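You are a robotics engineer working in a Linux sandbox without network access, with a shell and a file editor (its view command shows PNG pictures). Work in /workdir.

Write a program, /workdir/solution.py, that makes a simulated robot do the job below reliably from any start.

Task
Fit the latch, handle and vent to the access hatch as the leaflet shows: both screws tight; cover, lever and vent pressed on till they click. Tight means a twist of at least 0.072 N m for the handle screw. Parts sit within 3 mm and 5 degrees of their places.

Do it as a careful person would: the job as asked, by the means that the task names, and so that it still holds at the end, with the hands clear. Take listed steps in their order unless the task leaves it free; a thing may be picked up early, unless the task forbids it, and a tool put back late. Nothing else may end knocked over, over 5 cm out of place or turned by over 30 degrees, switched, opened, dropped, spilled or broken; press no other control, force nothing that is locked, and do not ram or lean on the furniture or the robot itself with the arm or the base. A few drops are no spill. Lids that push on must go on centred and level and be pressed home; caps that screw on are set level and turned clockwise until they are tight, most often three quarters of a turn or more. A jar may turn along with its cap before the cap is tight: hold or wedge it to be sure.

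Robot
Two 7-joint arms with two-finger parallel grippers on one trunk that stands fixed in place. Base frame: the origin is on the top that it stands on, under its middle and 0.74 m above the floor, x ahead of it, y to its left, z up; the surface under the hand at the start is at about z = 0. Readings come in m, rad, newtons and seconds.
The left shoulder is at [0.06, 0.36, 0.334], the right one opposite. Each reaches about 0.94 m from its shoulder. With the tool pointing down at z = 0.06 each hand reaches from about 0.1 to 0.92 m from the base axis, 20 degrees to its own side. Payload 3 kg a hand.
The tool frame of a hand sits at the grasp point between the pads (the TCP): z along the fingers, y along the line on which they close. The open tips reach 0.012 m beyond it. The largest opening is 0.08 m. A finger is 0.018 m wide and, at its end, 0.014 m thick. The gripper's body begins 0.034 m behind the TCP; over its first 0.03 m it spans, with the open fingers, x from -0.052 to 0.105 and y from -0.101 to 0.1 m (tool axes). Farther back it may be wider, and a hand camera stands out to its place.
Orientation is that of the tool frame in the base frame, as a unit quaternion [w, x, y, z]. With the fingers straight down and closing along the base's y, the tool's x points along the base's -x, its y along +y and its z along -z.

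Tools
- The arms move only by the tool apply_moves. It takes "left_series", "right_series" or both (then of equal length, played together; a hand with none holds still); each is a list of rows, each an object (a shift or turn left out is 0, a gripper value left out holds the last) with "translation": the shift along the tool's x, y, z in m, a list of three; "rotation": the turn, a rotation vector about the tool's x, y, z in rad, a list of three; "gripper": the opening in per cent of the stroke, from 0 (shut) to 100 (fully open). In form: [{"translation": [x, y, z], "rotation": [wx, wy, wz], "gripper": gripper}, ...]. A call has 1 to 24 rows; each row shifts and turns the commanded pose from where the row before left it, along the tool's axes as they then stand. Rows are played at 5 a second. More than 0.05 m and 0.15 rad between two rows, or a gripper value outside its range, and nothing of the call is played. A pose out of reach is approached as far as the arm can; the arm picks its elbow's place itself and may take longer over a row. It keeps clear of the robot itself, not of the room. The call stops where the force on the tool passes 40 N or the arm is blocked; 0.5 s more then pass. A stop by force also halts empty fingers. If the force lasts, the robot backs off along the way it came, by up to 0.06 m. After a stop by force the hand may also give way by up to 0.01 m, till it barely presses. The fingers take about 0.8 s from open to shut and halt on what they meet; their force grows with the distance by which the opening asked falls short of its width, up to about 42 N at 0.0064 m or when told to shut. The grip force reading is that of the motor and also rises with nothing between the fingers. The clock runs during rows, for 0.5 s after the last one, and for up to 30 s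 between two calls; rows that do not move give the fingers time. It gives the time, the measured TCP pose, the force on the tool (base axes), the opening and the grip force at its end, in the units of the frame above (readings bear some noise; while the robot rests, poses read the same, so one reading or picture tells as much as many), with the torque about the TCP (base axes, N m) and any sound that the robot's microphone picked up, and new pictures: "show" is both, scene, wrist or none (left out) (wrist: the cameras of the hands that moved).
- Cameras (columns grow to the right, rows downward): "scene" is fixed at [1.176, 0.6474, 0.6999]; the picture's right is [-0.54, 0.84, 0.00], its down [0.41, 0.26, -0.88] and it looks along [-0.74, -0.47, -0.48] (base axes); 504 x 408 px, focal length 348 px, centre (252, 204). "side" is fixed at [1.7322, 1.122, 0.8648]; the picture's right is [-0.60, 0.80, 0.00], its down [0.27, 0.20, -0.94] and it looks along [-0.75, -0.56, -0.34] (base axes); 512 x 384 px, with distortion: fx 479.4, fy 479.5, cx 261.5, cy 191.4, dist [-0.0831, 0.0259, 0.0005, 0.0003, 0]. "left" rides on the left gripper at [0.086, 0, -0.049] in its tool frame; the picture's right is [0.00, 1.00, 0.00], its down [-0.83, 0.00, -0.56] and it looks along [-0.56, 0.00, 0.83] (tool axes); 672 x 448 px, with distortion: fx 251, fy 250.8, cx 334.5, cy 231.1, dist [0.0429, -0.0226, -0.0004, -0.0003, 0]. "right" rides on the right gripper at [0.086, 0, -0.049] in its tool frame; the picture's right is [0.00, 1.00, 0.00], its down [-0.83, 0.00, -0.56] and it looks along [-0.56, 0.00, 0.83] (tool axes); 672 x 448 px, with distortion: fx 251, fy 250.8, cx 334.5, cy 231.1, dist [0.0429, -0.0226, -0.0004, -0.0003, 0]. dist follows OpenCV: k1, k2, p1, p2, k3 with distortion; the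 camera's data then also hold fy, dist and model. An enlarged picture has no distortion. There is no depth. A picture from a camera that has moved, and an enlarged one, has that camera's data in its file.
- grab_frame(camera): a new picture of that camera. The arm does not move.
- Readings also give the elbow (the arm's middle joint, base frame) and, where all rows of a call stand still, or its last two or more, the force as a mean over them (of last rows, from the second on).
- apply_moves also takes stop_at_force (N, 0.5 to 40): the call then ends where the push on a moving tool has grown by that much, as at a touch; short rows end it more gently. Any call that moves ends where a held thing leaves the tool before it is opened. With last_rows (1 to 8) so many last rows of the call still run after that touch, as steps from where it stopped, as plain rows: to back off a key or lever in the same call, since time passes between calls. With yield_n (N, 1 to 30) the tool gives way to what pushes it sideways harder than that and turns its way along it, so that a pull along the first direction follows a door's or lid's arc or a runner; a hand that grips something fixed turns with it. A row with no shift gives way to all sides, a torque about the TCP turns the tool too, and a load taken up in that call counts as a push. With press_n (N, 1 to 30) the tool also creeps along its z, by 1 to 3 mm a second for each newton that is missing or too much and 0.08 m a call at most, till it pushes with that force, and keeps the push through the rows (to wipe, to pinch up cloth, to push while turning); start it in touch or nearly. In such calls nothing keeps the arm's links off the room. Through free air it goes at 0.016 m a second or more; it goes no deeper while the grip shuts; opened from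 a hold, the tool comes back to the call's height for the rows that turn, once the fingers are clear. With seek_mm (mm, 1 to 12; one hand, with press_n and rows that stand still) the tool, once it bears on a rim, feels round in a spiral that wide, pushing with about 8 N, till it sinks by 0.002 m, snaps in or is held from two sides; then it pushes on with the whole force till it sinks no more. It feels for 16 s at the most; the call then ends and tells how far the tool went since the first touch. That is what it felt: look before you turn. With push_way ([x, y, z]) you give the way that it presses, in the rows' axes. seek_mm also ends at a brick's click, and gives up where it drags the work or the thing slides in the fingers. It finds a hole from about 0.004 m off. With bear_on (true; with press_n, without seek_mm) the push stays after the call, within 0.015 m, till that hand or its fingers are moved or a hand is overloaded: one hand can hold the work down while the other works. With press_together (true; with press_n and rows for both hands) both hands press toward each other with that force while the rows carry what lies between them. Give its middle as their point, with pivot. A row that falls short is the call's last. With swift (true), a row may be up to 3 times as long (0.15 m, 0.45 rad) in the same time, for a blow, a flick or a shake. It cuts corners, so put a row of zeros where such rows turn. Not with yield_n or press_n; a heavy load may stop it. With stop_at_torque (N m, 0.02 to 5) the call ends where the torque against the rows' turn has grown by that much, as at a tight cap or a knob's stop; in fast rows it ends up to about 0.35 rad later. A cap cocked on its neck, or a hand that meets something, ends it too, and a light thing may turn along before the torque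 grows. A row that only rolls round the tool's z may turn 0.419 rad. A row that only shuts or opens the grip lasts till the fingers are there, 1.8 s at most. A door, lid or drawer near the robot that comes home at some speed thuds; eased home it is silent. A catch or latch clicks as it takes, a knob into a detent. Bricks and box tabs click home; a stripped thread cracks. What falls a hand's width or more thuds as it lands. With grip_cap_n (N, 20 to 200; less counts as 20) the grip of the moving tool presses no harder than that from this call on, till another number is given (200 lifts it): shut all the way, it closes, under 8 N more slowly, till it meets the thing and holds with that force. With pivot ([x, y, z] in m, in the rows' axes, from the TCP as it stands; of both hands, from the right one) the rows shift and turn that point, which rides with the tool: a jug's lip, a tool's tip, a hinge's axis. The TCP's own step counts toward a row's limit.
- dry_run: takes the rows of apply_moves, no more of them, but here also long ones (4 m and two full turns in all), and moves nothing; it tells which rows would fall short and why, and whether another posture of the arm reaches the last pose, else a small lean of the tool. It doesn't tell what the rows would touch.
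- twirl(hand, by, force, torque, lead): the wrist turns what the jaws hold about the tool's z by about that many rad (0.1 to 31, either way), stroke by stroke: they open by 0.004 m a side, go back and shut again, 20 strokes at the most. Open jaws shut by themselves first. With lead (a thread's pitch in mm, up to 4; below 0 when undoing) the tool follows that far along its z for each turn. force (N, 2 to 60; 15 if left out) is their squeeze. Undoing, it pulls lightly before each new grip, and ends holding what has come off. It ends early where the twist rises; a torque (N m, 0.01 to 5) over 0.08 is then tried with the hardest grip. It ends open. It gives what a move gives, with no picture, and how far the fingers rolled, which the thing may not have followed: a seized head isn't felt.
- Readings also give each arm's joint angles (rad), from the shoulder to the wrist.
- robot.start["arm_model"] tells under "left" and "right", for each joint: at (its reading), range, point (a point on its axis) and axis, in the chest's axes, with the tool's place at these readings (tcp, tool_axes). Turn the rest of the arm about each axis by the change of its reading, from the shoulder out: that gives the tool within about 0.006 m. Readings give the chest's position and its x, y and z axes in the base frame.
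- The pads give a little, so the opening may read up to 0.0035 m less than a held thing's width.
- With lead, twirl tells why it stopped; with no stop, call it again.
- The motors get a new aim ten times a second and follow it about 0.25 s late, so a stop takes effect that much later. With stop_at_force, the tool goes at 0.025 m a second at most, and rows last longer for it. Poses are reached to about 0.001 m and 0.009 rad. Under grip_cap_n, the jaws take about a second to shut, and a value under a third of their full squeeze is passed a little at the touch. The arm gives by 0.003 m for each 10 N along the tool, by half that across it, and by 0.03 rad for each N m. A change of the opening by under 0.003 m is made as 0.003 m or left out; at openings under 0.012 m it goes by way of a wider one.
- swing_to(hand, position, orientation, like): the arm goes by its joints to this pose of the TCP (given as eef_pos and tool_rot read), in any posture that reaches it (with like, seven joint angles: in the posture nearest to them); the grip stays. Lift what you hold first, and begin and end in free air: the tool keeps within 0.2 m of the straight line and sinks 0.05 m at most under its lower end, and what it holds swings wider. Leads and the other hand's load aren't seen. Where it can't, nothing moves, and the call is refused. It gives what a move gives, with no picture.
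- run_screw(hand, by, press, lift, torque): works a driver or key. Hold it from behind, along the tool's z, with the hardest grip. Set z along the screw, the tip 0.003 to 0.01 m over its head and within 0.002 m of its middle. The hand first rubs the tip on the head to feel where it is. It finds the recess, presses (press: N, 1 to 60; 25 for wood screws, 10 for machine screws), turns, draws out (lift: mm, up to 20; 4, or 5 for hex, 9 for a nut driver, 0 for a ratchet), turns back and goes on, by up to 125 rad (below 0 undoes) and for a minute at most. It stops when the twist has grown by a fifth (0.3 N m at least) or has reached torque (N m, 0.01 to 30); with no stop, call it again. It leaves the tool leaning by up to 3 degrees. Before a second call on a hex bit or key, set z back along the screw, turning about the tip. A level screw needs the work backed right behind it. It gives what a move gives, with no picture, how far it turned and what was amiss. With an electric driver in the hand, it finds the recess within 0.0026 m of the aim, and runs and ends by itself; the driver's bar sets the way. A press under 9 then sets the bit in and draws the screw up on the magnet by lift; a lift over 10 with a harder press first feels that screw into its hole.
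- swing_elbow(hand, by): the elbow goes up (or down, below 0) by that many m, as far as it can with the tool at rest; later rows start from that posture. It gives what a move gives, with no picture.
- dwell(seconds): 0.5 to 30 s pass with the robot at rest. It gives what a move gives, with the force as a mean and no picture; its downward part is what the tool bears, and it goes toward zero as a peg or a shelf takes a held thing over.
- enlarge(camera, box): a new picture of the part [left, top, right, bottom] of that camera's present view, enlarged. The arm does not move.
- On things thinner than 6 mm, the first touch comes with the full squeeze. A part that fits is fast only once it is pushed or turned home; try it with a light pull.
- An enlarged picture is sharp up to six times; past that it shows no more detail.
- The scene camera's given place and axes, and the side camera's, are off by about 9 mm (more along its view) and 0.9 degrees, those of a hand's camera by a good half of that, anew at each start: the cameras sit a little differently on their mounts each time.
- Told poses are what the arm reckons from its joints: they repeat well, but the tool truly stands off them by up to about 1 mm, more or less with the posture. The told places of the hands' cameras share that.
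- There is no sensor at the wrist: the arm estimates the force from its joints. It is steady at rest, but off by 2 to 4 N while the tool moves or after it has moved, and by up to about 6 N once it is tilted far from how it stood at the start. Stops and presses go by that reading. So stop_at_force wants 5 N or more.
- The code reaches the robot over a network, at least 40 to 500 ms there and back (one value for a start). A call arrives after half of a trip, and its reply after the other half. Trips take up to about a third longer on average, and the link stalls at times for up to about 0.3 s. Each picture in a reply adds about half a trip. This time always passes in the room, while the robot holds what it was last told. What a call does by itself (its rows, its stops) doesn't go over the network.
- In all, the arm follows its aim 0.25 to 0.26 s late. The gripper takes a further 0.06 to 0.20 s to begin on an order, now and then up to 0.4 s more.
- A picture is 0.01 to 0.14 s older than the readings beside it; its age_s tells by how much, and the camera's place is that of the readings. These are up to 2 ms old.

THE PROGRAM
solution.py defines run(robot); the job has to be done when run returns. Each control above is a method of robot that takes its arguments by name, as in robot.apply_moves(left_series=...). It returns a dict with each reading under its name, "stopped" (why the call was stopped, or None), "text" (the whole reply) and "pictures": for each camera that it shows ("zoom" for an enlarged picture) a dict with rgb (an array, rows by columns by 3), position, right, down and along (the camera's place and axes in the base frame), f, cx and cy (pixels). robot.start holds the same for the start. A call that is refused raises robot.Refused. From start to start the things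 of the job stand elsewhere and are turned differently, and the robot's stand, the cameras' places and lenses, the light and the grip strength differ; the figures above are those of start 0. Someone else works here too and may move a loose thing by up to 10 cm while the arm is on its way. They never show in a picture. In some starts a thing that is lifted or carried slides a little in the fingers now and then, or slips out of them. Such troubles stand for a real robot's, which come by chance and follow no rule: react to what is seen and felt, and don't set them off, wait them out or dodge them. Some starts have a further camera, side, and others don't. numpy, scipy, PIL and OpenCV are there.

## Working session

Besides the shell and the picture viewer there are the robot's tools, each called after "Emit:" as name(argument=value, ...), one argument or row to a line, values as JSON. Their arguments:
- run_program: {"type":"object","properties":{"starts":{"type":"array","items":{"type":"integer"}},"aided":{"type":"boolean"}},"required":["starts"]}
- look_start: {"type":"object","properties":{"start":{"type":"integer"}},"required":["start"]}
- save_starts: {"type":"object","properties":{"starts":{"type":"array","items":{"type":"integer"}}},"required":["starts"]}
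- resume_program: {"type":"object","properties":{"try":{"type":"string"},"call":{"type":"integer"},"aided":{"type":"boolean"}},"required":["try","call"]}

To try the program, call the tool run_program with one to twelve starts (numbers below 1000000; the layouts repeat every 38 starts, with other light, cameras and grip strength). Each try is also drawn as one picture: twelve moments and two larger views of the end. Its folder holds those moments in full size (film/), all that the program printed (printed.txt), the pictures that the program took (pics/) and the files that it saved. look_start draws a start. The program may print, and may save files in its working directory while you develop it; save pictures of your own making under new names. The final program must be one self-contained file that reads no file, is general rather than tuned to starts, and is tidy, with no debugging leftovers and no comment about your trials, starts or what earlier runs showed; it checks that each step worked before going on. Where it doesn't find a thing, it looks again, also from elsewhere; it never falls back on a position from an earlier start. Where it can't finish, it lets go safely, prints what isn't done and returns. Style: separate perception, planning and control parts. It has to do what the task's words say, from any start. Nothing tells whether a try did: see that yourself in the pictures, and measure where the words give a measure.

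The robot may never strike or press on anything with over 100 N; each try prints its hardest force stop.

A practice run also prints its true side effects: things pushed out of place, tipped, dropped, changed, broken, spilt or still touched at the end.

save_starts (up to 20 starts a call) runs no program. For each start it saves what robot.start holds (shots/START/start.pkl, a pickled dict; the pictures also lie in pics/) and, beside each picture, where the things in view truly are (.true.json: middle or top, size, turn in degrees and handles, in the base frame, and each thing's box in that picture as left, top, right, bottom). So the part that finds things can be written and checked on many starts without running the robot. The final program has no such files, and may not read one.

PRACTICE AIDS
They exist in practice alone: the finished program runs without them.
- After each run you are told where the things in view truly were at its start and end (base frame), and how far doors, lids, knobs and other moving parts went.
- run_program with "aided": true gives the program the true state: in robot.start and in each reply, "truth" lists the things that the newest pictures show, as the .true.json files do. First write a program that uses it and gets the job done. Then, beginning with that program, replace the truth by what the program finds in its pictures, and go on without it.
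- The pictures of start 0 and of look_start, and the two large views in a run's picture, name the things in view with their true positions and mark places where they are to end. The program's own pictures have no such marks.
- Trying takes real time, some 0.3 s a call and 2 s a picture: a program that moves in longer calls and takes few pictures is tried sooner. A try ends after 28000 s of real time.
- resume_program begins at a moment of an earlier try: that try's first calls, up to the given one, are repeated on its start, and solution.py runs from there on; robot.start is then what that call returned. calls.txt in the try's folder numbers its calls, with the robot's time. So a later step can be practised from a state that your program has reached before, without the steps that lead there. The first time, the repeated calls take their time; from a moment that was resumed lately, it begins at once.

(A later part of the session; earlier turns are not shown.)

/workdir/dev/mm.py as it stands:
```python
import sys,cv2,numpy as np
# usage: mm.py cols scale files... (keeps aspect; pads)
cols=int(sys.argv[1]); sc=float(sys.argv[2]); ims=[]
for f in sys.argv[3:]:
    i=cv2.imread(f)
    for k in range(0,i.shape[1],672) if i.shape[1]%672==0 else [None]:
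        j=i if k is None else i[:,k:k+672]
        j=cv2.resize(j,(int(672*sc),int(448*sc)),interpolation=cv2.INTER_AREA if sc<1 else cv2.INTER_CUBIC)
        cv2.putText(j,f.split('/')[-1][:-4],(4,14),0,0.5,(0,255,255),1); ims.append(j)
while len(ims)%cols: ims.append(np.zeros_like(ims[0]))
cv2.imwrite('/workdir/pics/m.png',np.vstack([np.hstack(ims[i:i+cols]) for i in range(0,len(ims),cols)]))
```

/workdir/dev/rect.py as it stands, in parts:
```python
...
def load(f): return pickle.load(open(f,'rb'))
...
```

View /workdir/pics/m.png

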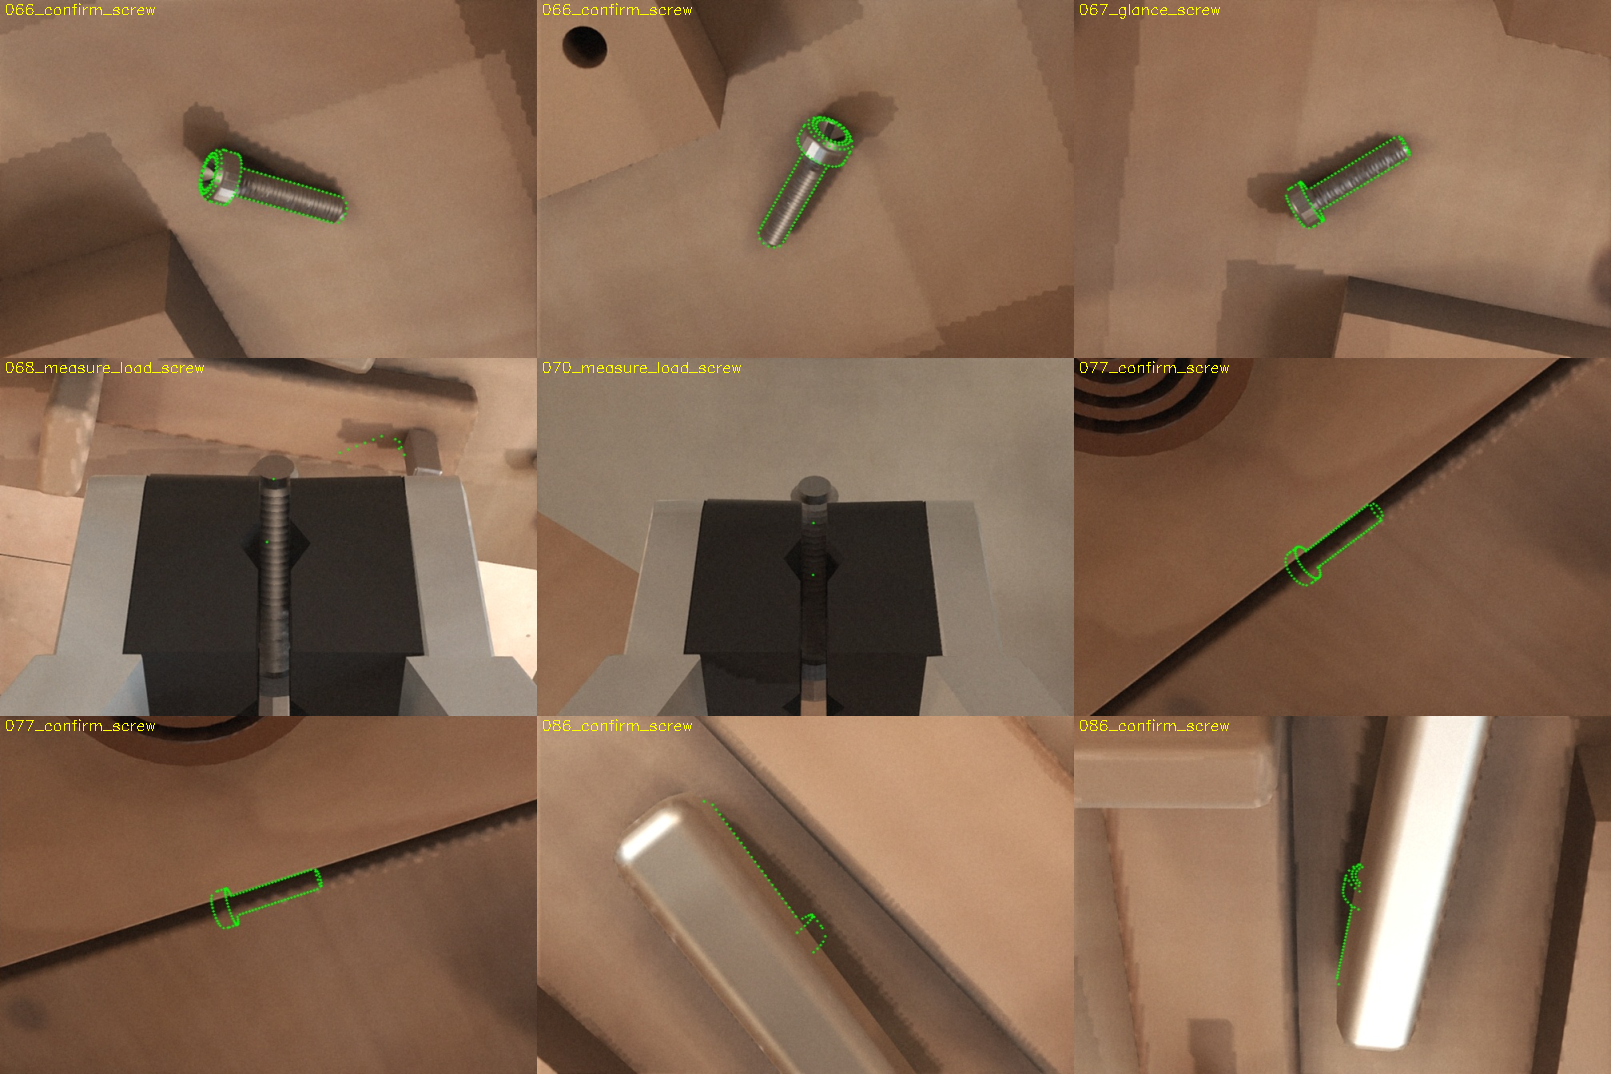

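```bash
cd /workdir/dev; cat lg.py; python3 - <<'EOF'
import pickle
f=open('/workdir/runs/034_start138/log.pkl','rb')
while True:
    try: n,name,k,r=pickle.load(f)
    except EOFError: break
    if 297<=n<=304 and 'left_eef_pos' in r: print(n,name,r['left_eef_pos'],r['left_finger_gap'],r.get('heard'),r.get('stopped'))
f=open('/workdir/runs/034_start127/log.pkl','rb')
while True:
    try: n,name,k,r=pickle.load(f)
    except EOFError: break
    if n in(334,335,393,394,395) : print(n,name,{a:b for a,b in k.items() if 'series' not in a},r['left_eef_pos'],r['left_joint angles'],r.get('stopped'), r['text'][-300:] if n in (394,335) else '')
EOF
```

```text
import pickle,sys,numpy as np,glob
d=glob.glob('/workdir/runs/%s*'%sys.argv[1])[0]; a,b=int(sys.argv[2]),int(sys.argv[3]); side=sys.argv[4] if len(sys.argv)>4 else 'left'
f=open(d+'/log.pkl','rb')
while True:
    try: n,name,k,r=pickle.load(f)
    except EOFError: break
    if a<=n<=b and 't' in r and name!='enlarge':
        o={x:y for x,y in k.items() if 'series' not in x and x not in('hand','position','orientation','like')}
        print(n,name[:5],len(k.get(side+'_series',[])),o or '','t%.1f'%r['t'],(np.array(r[side+'_eef_pos'])*1000).round(1).tolist(),'q',np.round(r[side+'_joint angles'],2).tolist() if '-q' in sys.argv else '','F',r[side+'_wrist_force'],'gap %.1f'%(r[side+'_finger_gap']*1000),r.get('stopped') or '')
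297 apply_moves [0.3503, 0.1685, 0.1841] 0.0024 None None
299 swing_to [0.4841, 0.1862, 0.191] 0.0024 None None
300 swing_to [0.6268, 0.1916, 0.1011] 0.0024 None None
302 swing_to [0.585, 0.1491, 0.1786] 0.0 None stopped (left hand): the held thing left the tool; the commanded pose is now the measured one
303 apply_moves [0.5851, 0.1494, 0.1785] 0.0794 None None
304 swing_to [0.6028, 0.1205, 0.2796] 0.0794 None None
334 swing_to {'hand': 'left', 'position': [0.38483279730601433, 0.16323966255238742, 0.2744919341450036], 'orientation': [np.float64(-0.09919339803242716), np.float64(0.9595930121087985), np.float64(0.26033396883654797), np.float64(0.03959981778436343)], 'like': [0.25068178073610353, -0.4072218793397767, 0.36367771177368724, 2.615631904346194, -0.05878362789193737, 1.006758787693202, -1.997739999999999]} [0.3848, 0.1632, 0.2748] [0.241, -0.414, 0.372, 2.62, -0.049, 1.002, -2.005] None 
335 swing_to {'hand': 'left', 'position': [0.31765997428533, 0.169177204840549, 0.13935619183985937], 'orientation': [np.float64(0.17229492030691948), np.float64(0.5108117715174718), np.float64(0.8356400880627308), np.float64(-0.10531589499276066)], 'like': [-1.4592540821161797, 0.16764295643001684, 1.6376804757918992, 2.8153329158270584, -2.0941272174655987, -0.18198642762559714, 1.1822600000000039]} [0.3465, 0.1694, 0.1299] [-1.379, 0.129, 1.592, 2.81, -1.894, -0.077, 0.885] stopped (left hand): the arm was blocked (arm near the robot's body); the commanded pose is now the measured one 23, 0.017, 1.602, -0.003]
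right_elbow: [-0.0821, -0.2751, 0.6159]
chest position: [-0.0001, 0.0001, 0.3341]
chest axes: [[1.0, 0.0, 0.0], [0.0, 1.0, 0.0], [0.0, 0.0, 1.0]]
stops so far: 1
stopped (left hand): the arm was blocked (arm near the robot's body); the commanded pose is now the measured one
393 apply_moves {} [0.3177, 0.1644, 0.0947] [-1.183, 0.593, 1.253, 2.848, -2.077, 0.215, 0.929] None 
394 apply_moves {'stop_at_force': 8} [0.3184, 0.1645, 0.0149] [-1.0, 0.939, 0.948, 2.742, -2.375, 0.457, 0.991] stopped in row 20 (left hand): the force on the tool passed its limit at 40 N (the readings are from after the stop); the commanded pose is now the measured one st position: [-0.0001, 0.0001, 0.3341]
chest axes: [[1.0, 0.0, 0.0], [0.0, 1.0, 0.0], [0.0, 0.0, 1.0]]
stops so far: 3, the hardest at 40 N
stopped in row 20 (left hand): the force on the tool passed its limit at 40 N (the readings are from after the stop); the commanded pose is now the measured one
395 apply_moves {'grip_cap_n': 200} [0.3184, 0.1645, 0.0149] [-1.0, 0.939, 0.948, 2.742, -2.375, 0.457, 0.991] None 
```

View /workdir/runs/034_start138/film.png

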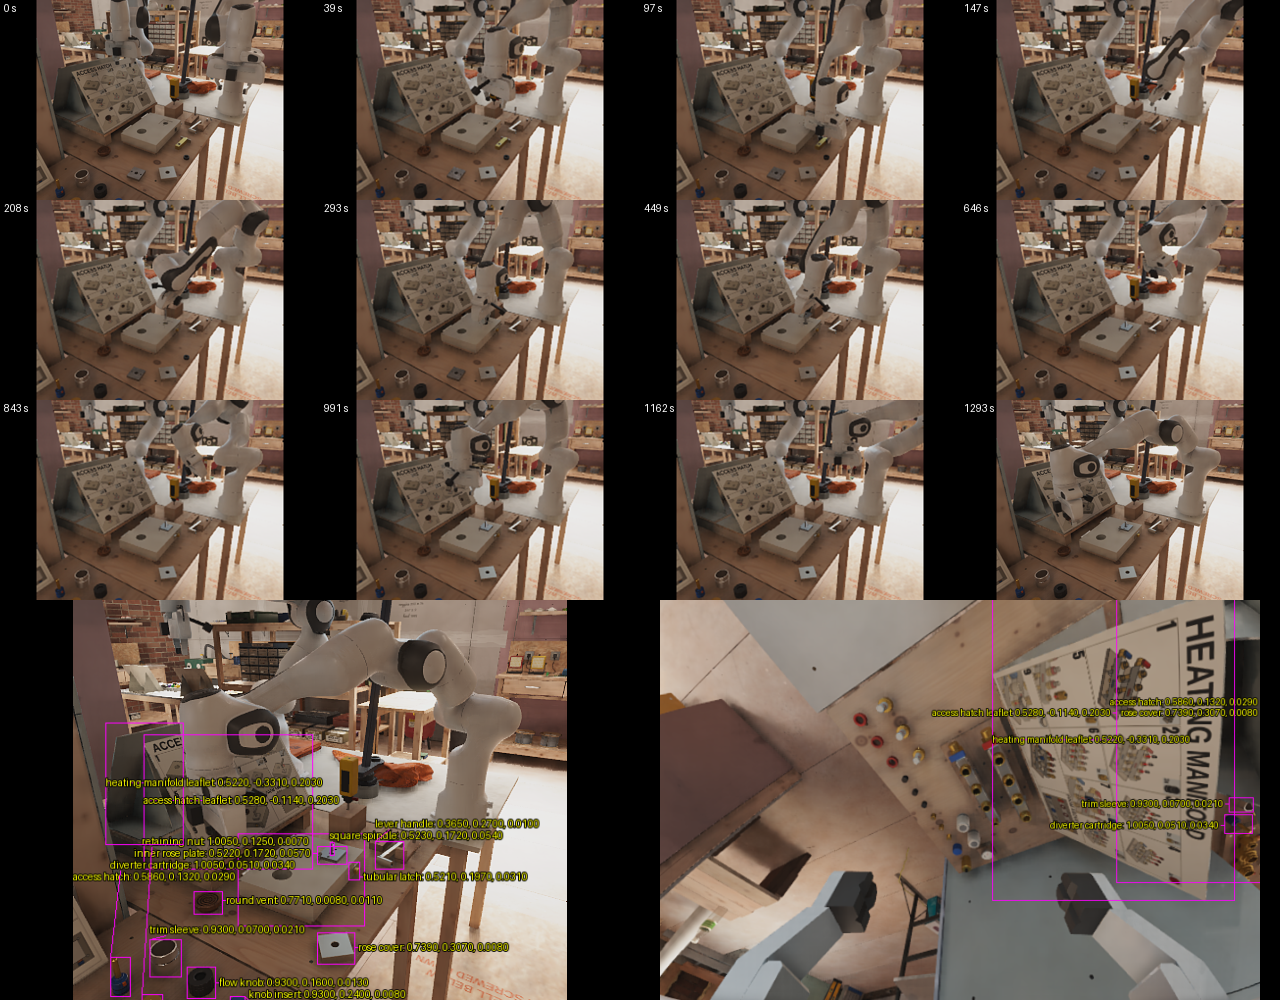

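```bash
cd /workdir/runs/034_start138/my; python3 /workdir/dev/mm.py 2 1.2 072_* 079_* 080_*
```

```text
(no output)
```

View /workdir/pics/m.png

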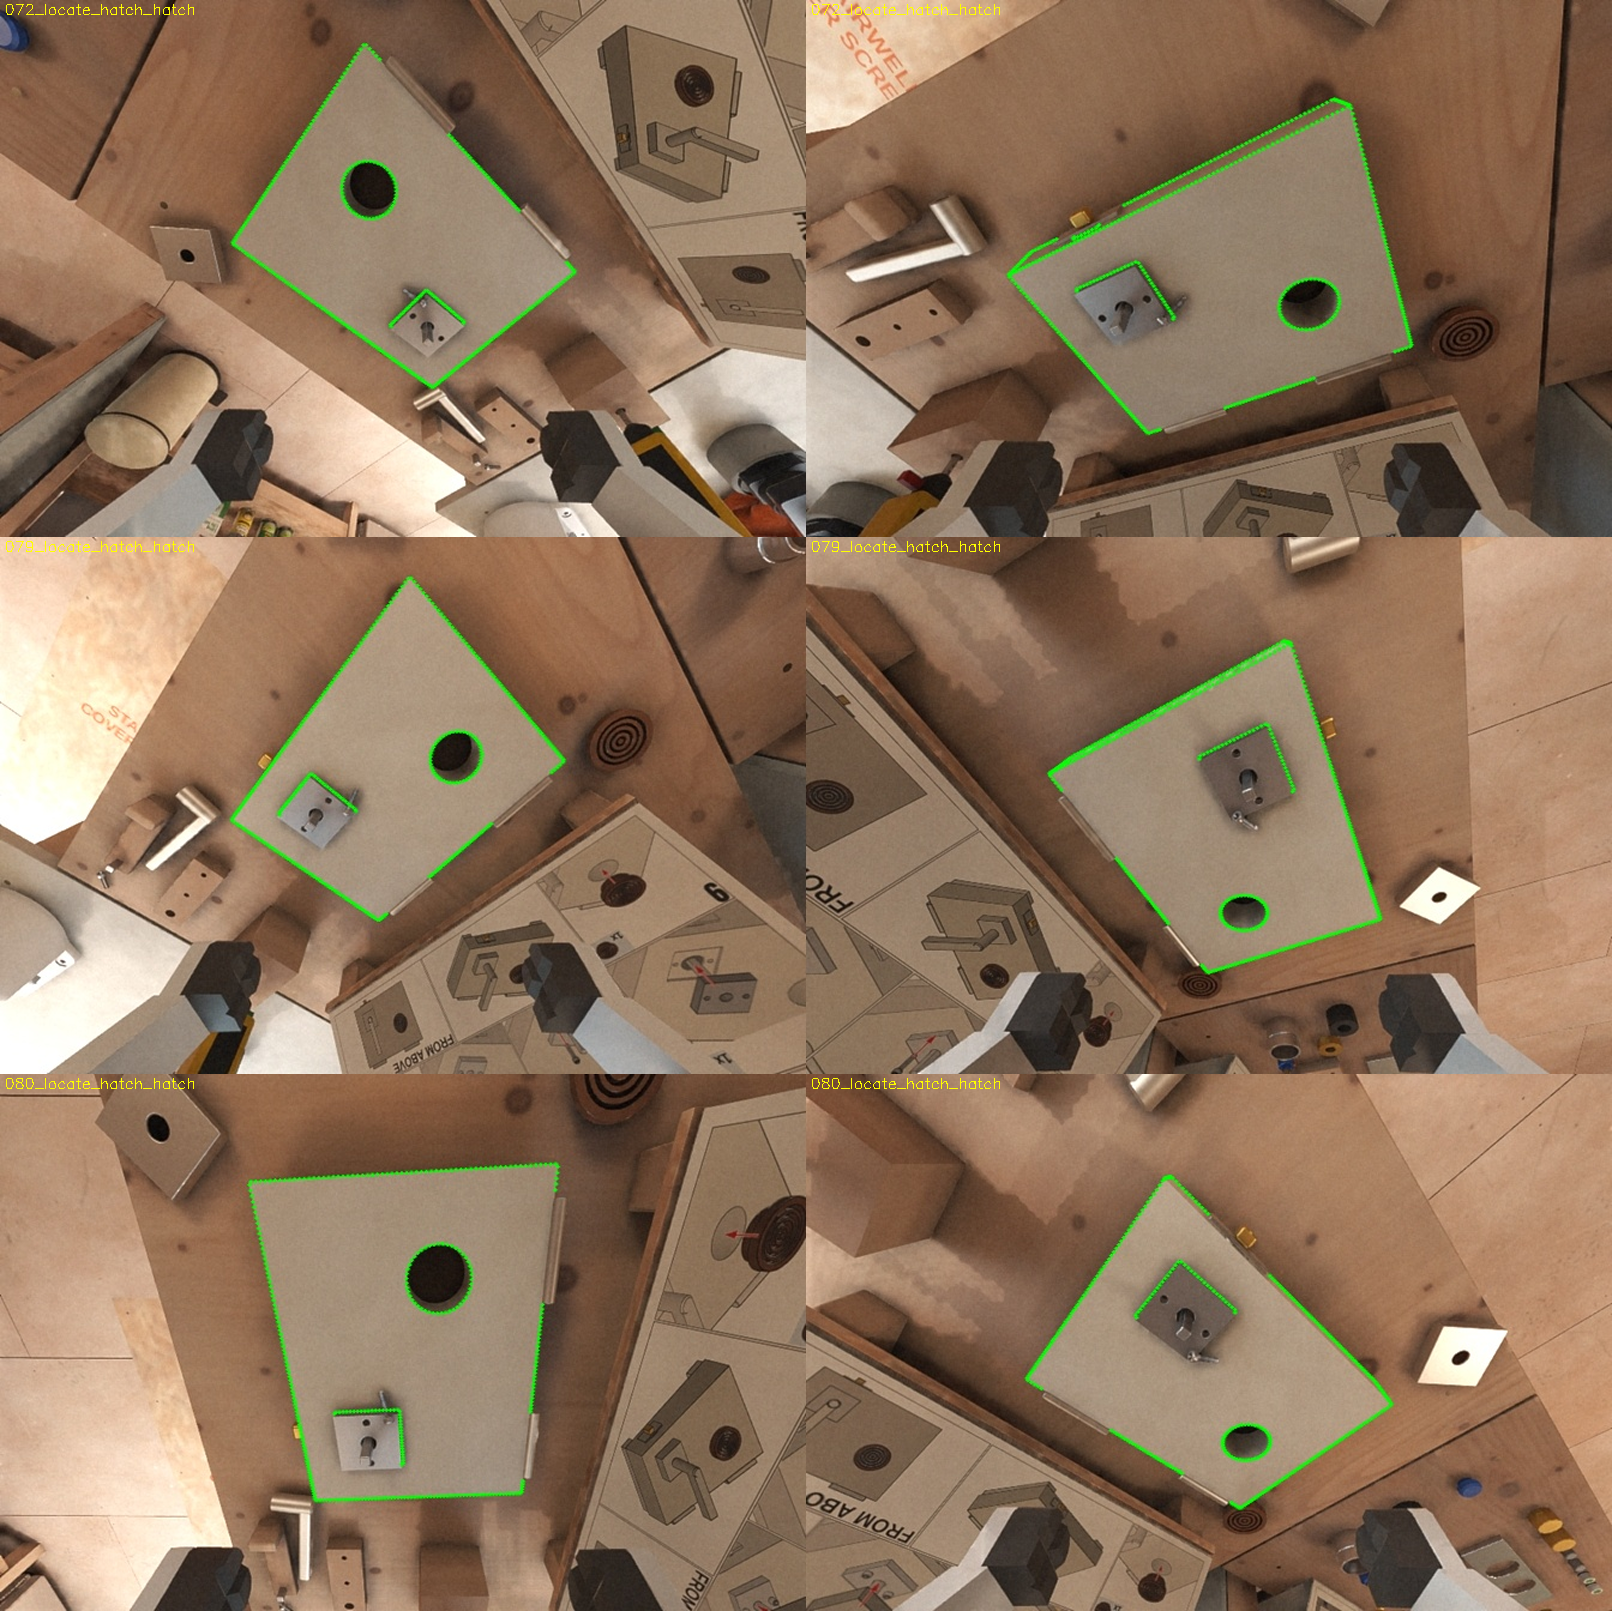

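```bash
cd /workdir; wc -l src/*.py; cat src/a_geometry.py src/b_models.py
```

```text
   127 src/a_geometry.py
    99 src/b_models.py
   187 src/b_parts.py
   246 src/c_perception.py
   357 src/c_search.py
   109 src/d_kinematics.py
   290 src/e_planning.py
   222 src/f_choices.py
   317 src/f_moves.py
   153 src/g_control.py
   262 src/h_sight.py
   182 src/i_handling.py
   335 src/j_job.py
  2886 total
"""Fits the latch, handle and vent to the access hatch, in the order of the leaflet.

The file has five parts: geometry, models, perception, planning and control, followed by the job.
Lengths are in metres, angles in radians, and poses are 4 x 4 matrices.
"""
import collections
import contextlib
import functools
import itertools
import math
import operator

import cv2
import numpy as np
from scipy import ndimage
from scipy.sparse import csgraph
from scipy.spatial.transform import Rotation

MM = 0.001
DEG = math.pi / 180
EX, EY, EZ = np.eye(3)


# ======================================================================================
# Geometry
# ======================================================================================

def unit(v):
    v = np.asarray(v, float)
    return v / np.maximum(np.linalg.norm(v, axis=-1, keepdims=True), 1e-12)


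def skew(v):
    return np.array([[0, -v[2], v[1]], [v[2], 0, -v[0]], [-v[1], v[0], 0]])


def rotations(axis, angles):
    """Rotation matrices about one axis, for an array of angles."""
    k = skew(axis)
    angles = np.asarray(angles, float)[..., None, None]
    return np.eye(3) + np.sin(angles) * k + (1 - np.cos(angles)) * (k @ k)


def rotation_of(vector):
    angle = float(np.linalg.norm(vector))
    return rotations(np.asarray(vector) / angle, angle) if angle > 1e-12 else np.eye(3)


def vector_of(rotation):
    return Rotation.from_matrix(rotation).as_rotvec()


def frame(position=(0, 0, 0), rotation=None):
    pose = np.eye(4)
    pose[:3, 3] = position
    if rotation is not None:
        pose[:3, :3] = rotation
    return pose


def shift(x=0.0, y=0.0, z=0.0):
    return frame((x, y, z))


def turn(axis, angle):
    return frame(rotation=rotations(axis, angle))


def flat(x, y, z, yaw):
    return frame((x, y, z), rotations(EZ, yaw))


def inverse(pose):
    return frame(-pose[:3, :3].T @ pose[:3, 3], pose[:3, :3].T)


def rigid(pose):
    """The pose without the rounding errors that products pile up."""
    return frame(pose[:3, 3], Rotation.from_matrix(pose[:3, :3]).as_matrix())


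def moved(pose, offset):
    """The pose shifted along the axes that it is given in."""
    return frame(pose[:3, 3] + offset, pose[:3, :3])


def apply(pose, points):
    return np.asarray(points, float) @ pose[:3, :3].T + pose[:3, 3]


def place_of(pose):
    return pose[:3, 3].copy()


def yaw_of(pose):
    return math.atan2(pose[1, 0], pose[0, 0])


def wrap(angle):
    return (angle + math.pi) % (2 * math.pi) - math.pi


def bearing(azimuth, slant):
    """The direction that leans from straight up toward the azimuth."""
    return np.array([math.sin(slant) * math.cos(azimuth), math.sin(slant) * math.sin(azimuth), math.cos(slant)])


def angle_between(a, b):
    return math.acos(float(np.clip(unit(a) @ unit(b), -1, 1)))


def difference(a, b):
    """Distance and angle between two poses."""
    cosine = (np.trace(a[:3, :3].T @ b[:3, :3]) - 1) / 2
    return float(np.linalg.norm(a[:3, 3] - b[:3, 3])), math.acos(float(np.clip(cosine, -1, 1)))


def blend(a, b, share):
    step = vector_of(a[:3, :3].T @ b[:3, :3]) * share
    return frame(a[:3, 3] + (b[:3, 3] - a[:3, 3]) * share, a[:3, :3] @ rotation_of(step))


def axes_from(z, y):
    """The rotation whose z axis is z and whose y axis is as near to y as it can be."""
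    z = unit(z)
    x = unit(np.cross(y, z))
    return np.column_stack([x, np.cross(z, x), z])


# ======================================================================================
# Models of the things (all sizes in this part are given in millimetres)
# ======================================================================================

class Shape:
    """A thing's solids, for clearance and hiding, and points along its edges, for matching pictures.

    An edge point has a tangent, the normals of the two faces that meet there, the direction in which
    the picture is known to be darker (or zeros), the radius to which the edge is rounded, and a weight.
    """

    def __init__(self, spacing=2.0):
        self.spacing = spacing * MM
        self.solids = []
        self.edges = np.zeros((0, 17))
        self.owners = []

    def add_edges(self, points, tangents, first, second, radius=0.0, darker=(0, 0, 0), weight=1.0):
        columns = [np.broadcast_to(c, points.shape) for c in (points, tangents, first, second, darker)]
        self.edges = np.vstack([self.edges, np.column_stack(columns + [np.tile((radius, weight), (len(points), 1))])])
        self.owners += [len(self.solids) - 1] * len(points)

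    def add_line(self, a, b, first, second, radius=0.0, darker=(0, 0, 0), weight=1.0):
        count = max(2, round(np.linalg.norm(b - a) / self.spacing))
        points = a + np.outer((np.arange(count) + 0.5) / count, b - a)
        self.add_edges(points, unit(b - a), first, second, radius, darker, weight)

    def circle(self, pose, radius):
        count = max(12, round(2 * math.pi * radius / self.spacing))
        outward = rotations(EZ, np.arange(count) * 2 * math.pi / count)[:, :, 0] @ pose[:3, :3].T
        return pose[:3, 3] + radius * outward, np.cross(pose[:3, 2], outward), outward

    def box(self, xs, ys, zs, radius=0.0, drawn=True, rotation=None):
        low, high = np.array([xs, ys, zs]).T * MM
        pose, half = frame((low + high) / 2, rotation), (high - low) / 2
        self.solids.append((False, pose, half))
        core = half - radius * MM
        for i, j, k in ((0, 1, 2), (1, 2, 0), (2, 0, 1)) if drawn else ():
            for first, second in itertools.product((pose[:3, j], -pose[:3, j]), (pose[:3, k], -pose[:3, k])):
                middle, along = pose[:3, 3] + first * core[j] + second * core[k], pose[:3, i] * core[i]
                self.add_line(middle - along, middle + along, first, second, radius * MM)
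        return self

    def cylinder(self, diameter, zs, centre=(0, 0), radius=0.0, rims=(-1, 1), drawn=True):
        size, half = diameter * MM / 2, (zs[1] - zs[0]) * MM / 2
        pose = shift(centre[0] * MM, centre[1] * MM, (zs[0] + zs[1]) * MM / 2)
        self.solids.append((True, pose, np.array([size, size, half])))
        if drawn:
            along = EZ * (half - radius * MM)
            for end in rims:
                points, tangents, outward = self.circle(moved(pose, end * along), size - radius * MM)
                self.add_edges(points, tangents, outward, end * EZ, radius * MM)
            for first, second in itertools.product((EX, -EX), (EY, -EY)):
                self.add_line(pose[:3, 3] - along, pose[:3, 3] + along, first, second, size)
        return self

    def ring(self, centre, diameter, up=1, dark=1):
        """A circle on a level face; dark is 1 where it is darker inside, -1 where outside."""
        points, tangents, outward = self.circle(frame(np.array(centre) * MM), diameter * MM / 2)
        self.add_edges(points, tangents, up * EZ, up * EZ, darker=-dark * outward)
        return self

    def square(self, centre, size, normal=EZ, dark=1, weight=1.0):
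        axes = axes_from(normal, EY if abs(normal[2]) else EZ)
        centre, (u, v) = np.array(centre) * MM, (axes[:, :2] * np.array(size) * MM / 2).T
        for out, along in ((u, v), (-u, v), (v, u), (-v, u)):
            self.add_line(centre + out - along, centre + out + along, normal, normal, 0.0, -dark * unit(out), weight)
        return self

    def finish(self):
        """Drops the edges that lie inside or against another solid."""
        points, _, first, second, _, radius, _ = self.columns()
        surface = points + unit(first + second) * (radius[:, None] + 0.2 * MM)
        buried = np.zeros(len(points), bool)
        for index, (is_round, pose, half) in enumerate(self.solids):
            buried |= is_inside(is_round, half, apply(inverse(pose), surface)) & (np.array(self.owners) != index)
        self.edges = self.edges[~buried | np.all(first == second, 1)]
        return self

    def columns(self):
        e = self.edges
        return e[:, 0:3], e[:, 3:6], e[:, 6:9], e[:, 9:12], e[:, 12:15], e[:, 15], e[:, 16]

    def placed(self, pose):
        return [(is_round, pose @ own, half) for is_round, own, half in self.solids]

    def corners(self):
        """Points that span the thing's convex hull."""
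        signs = np.array(list(itertools.product((-1, 1), repeat=3)))
        rim = rotations(EZ, np.arange(16) * math.pi / 8)[:, :, 0]
        return np.vstack([apply(pose, (np.vstack([rim + EZ, rim - EZ]) if is_round else signs) * half)
                          for is_round, pose, half in self.solids])


def is_inside(is_round, half, points):
    inside = np.all(np.abs(points) <= half, -1)
    return inside & (np.hypot(points[..., 0], points[..., 1]) <= half[0]) if is_round else inside
```

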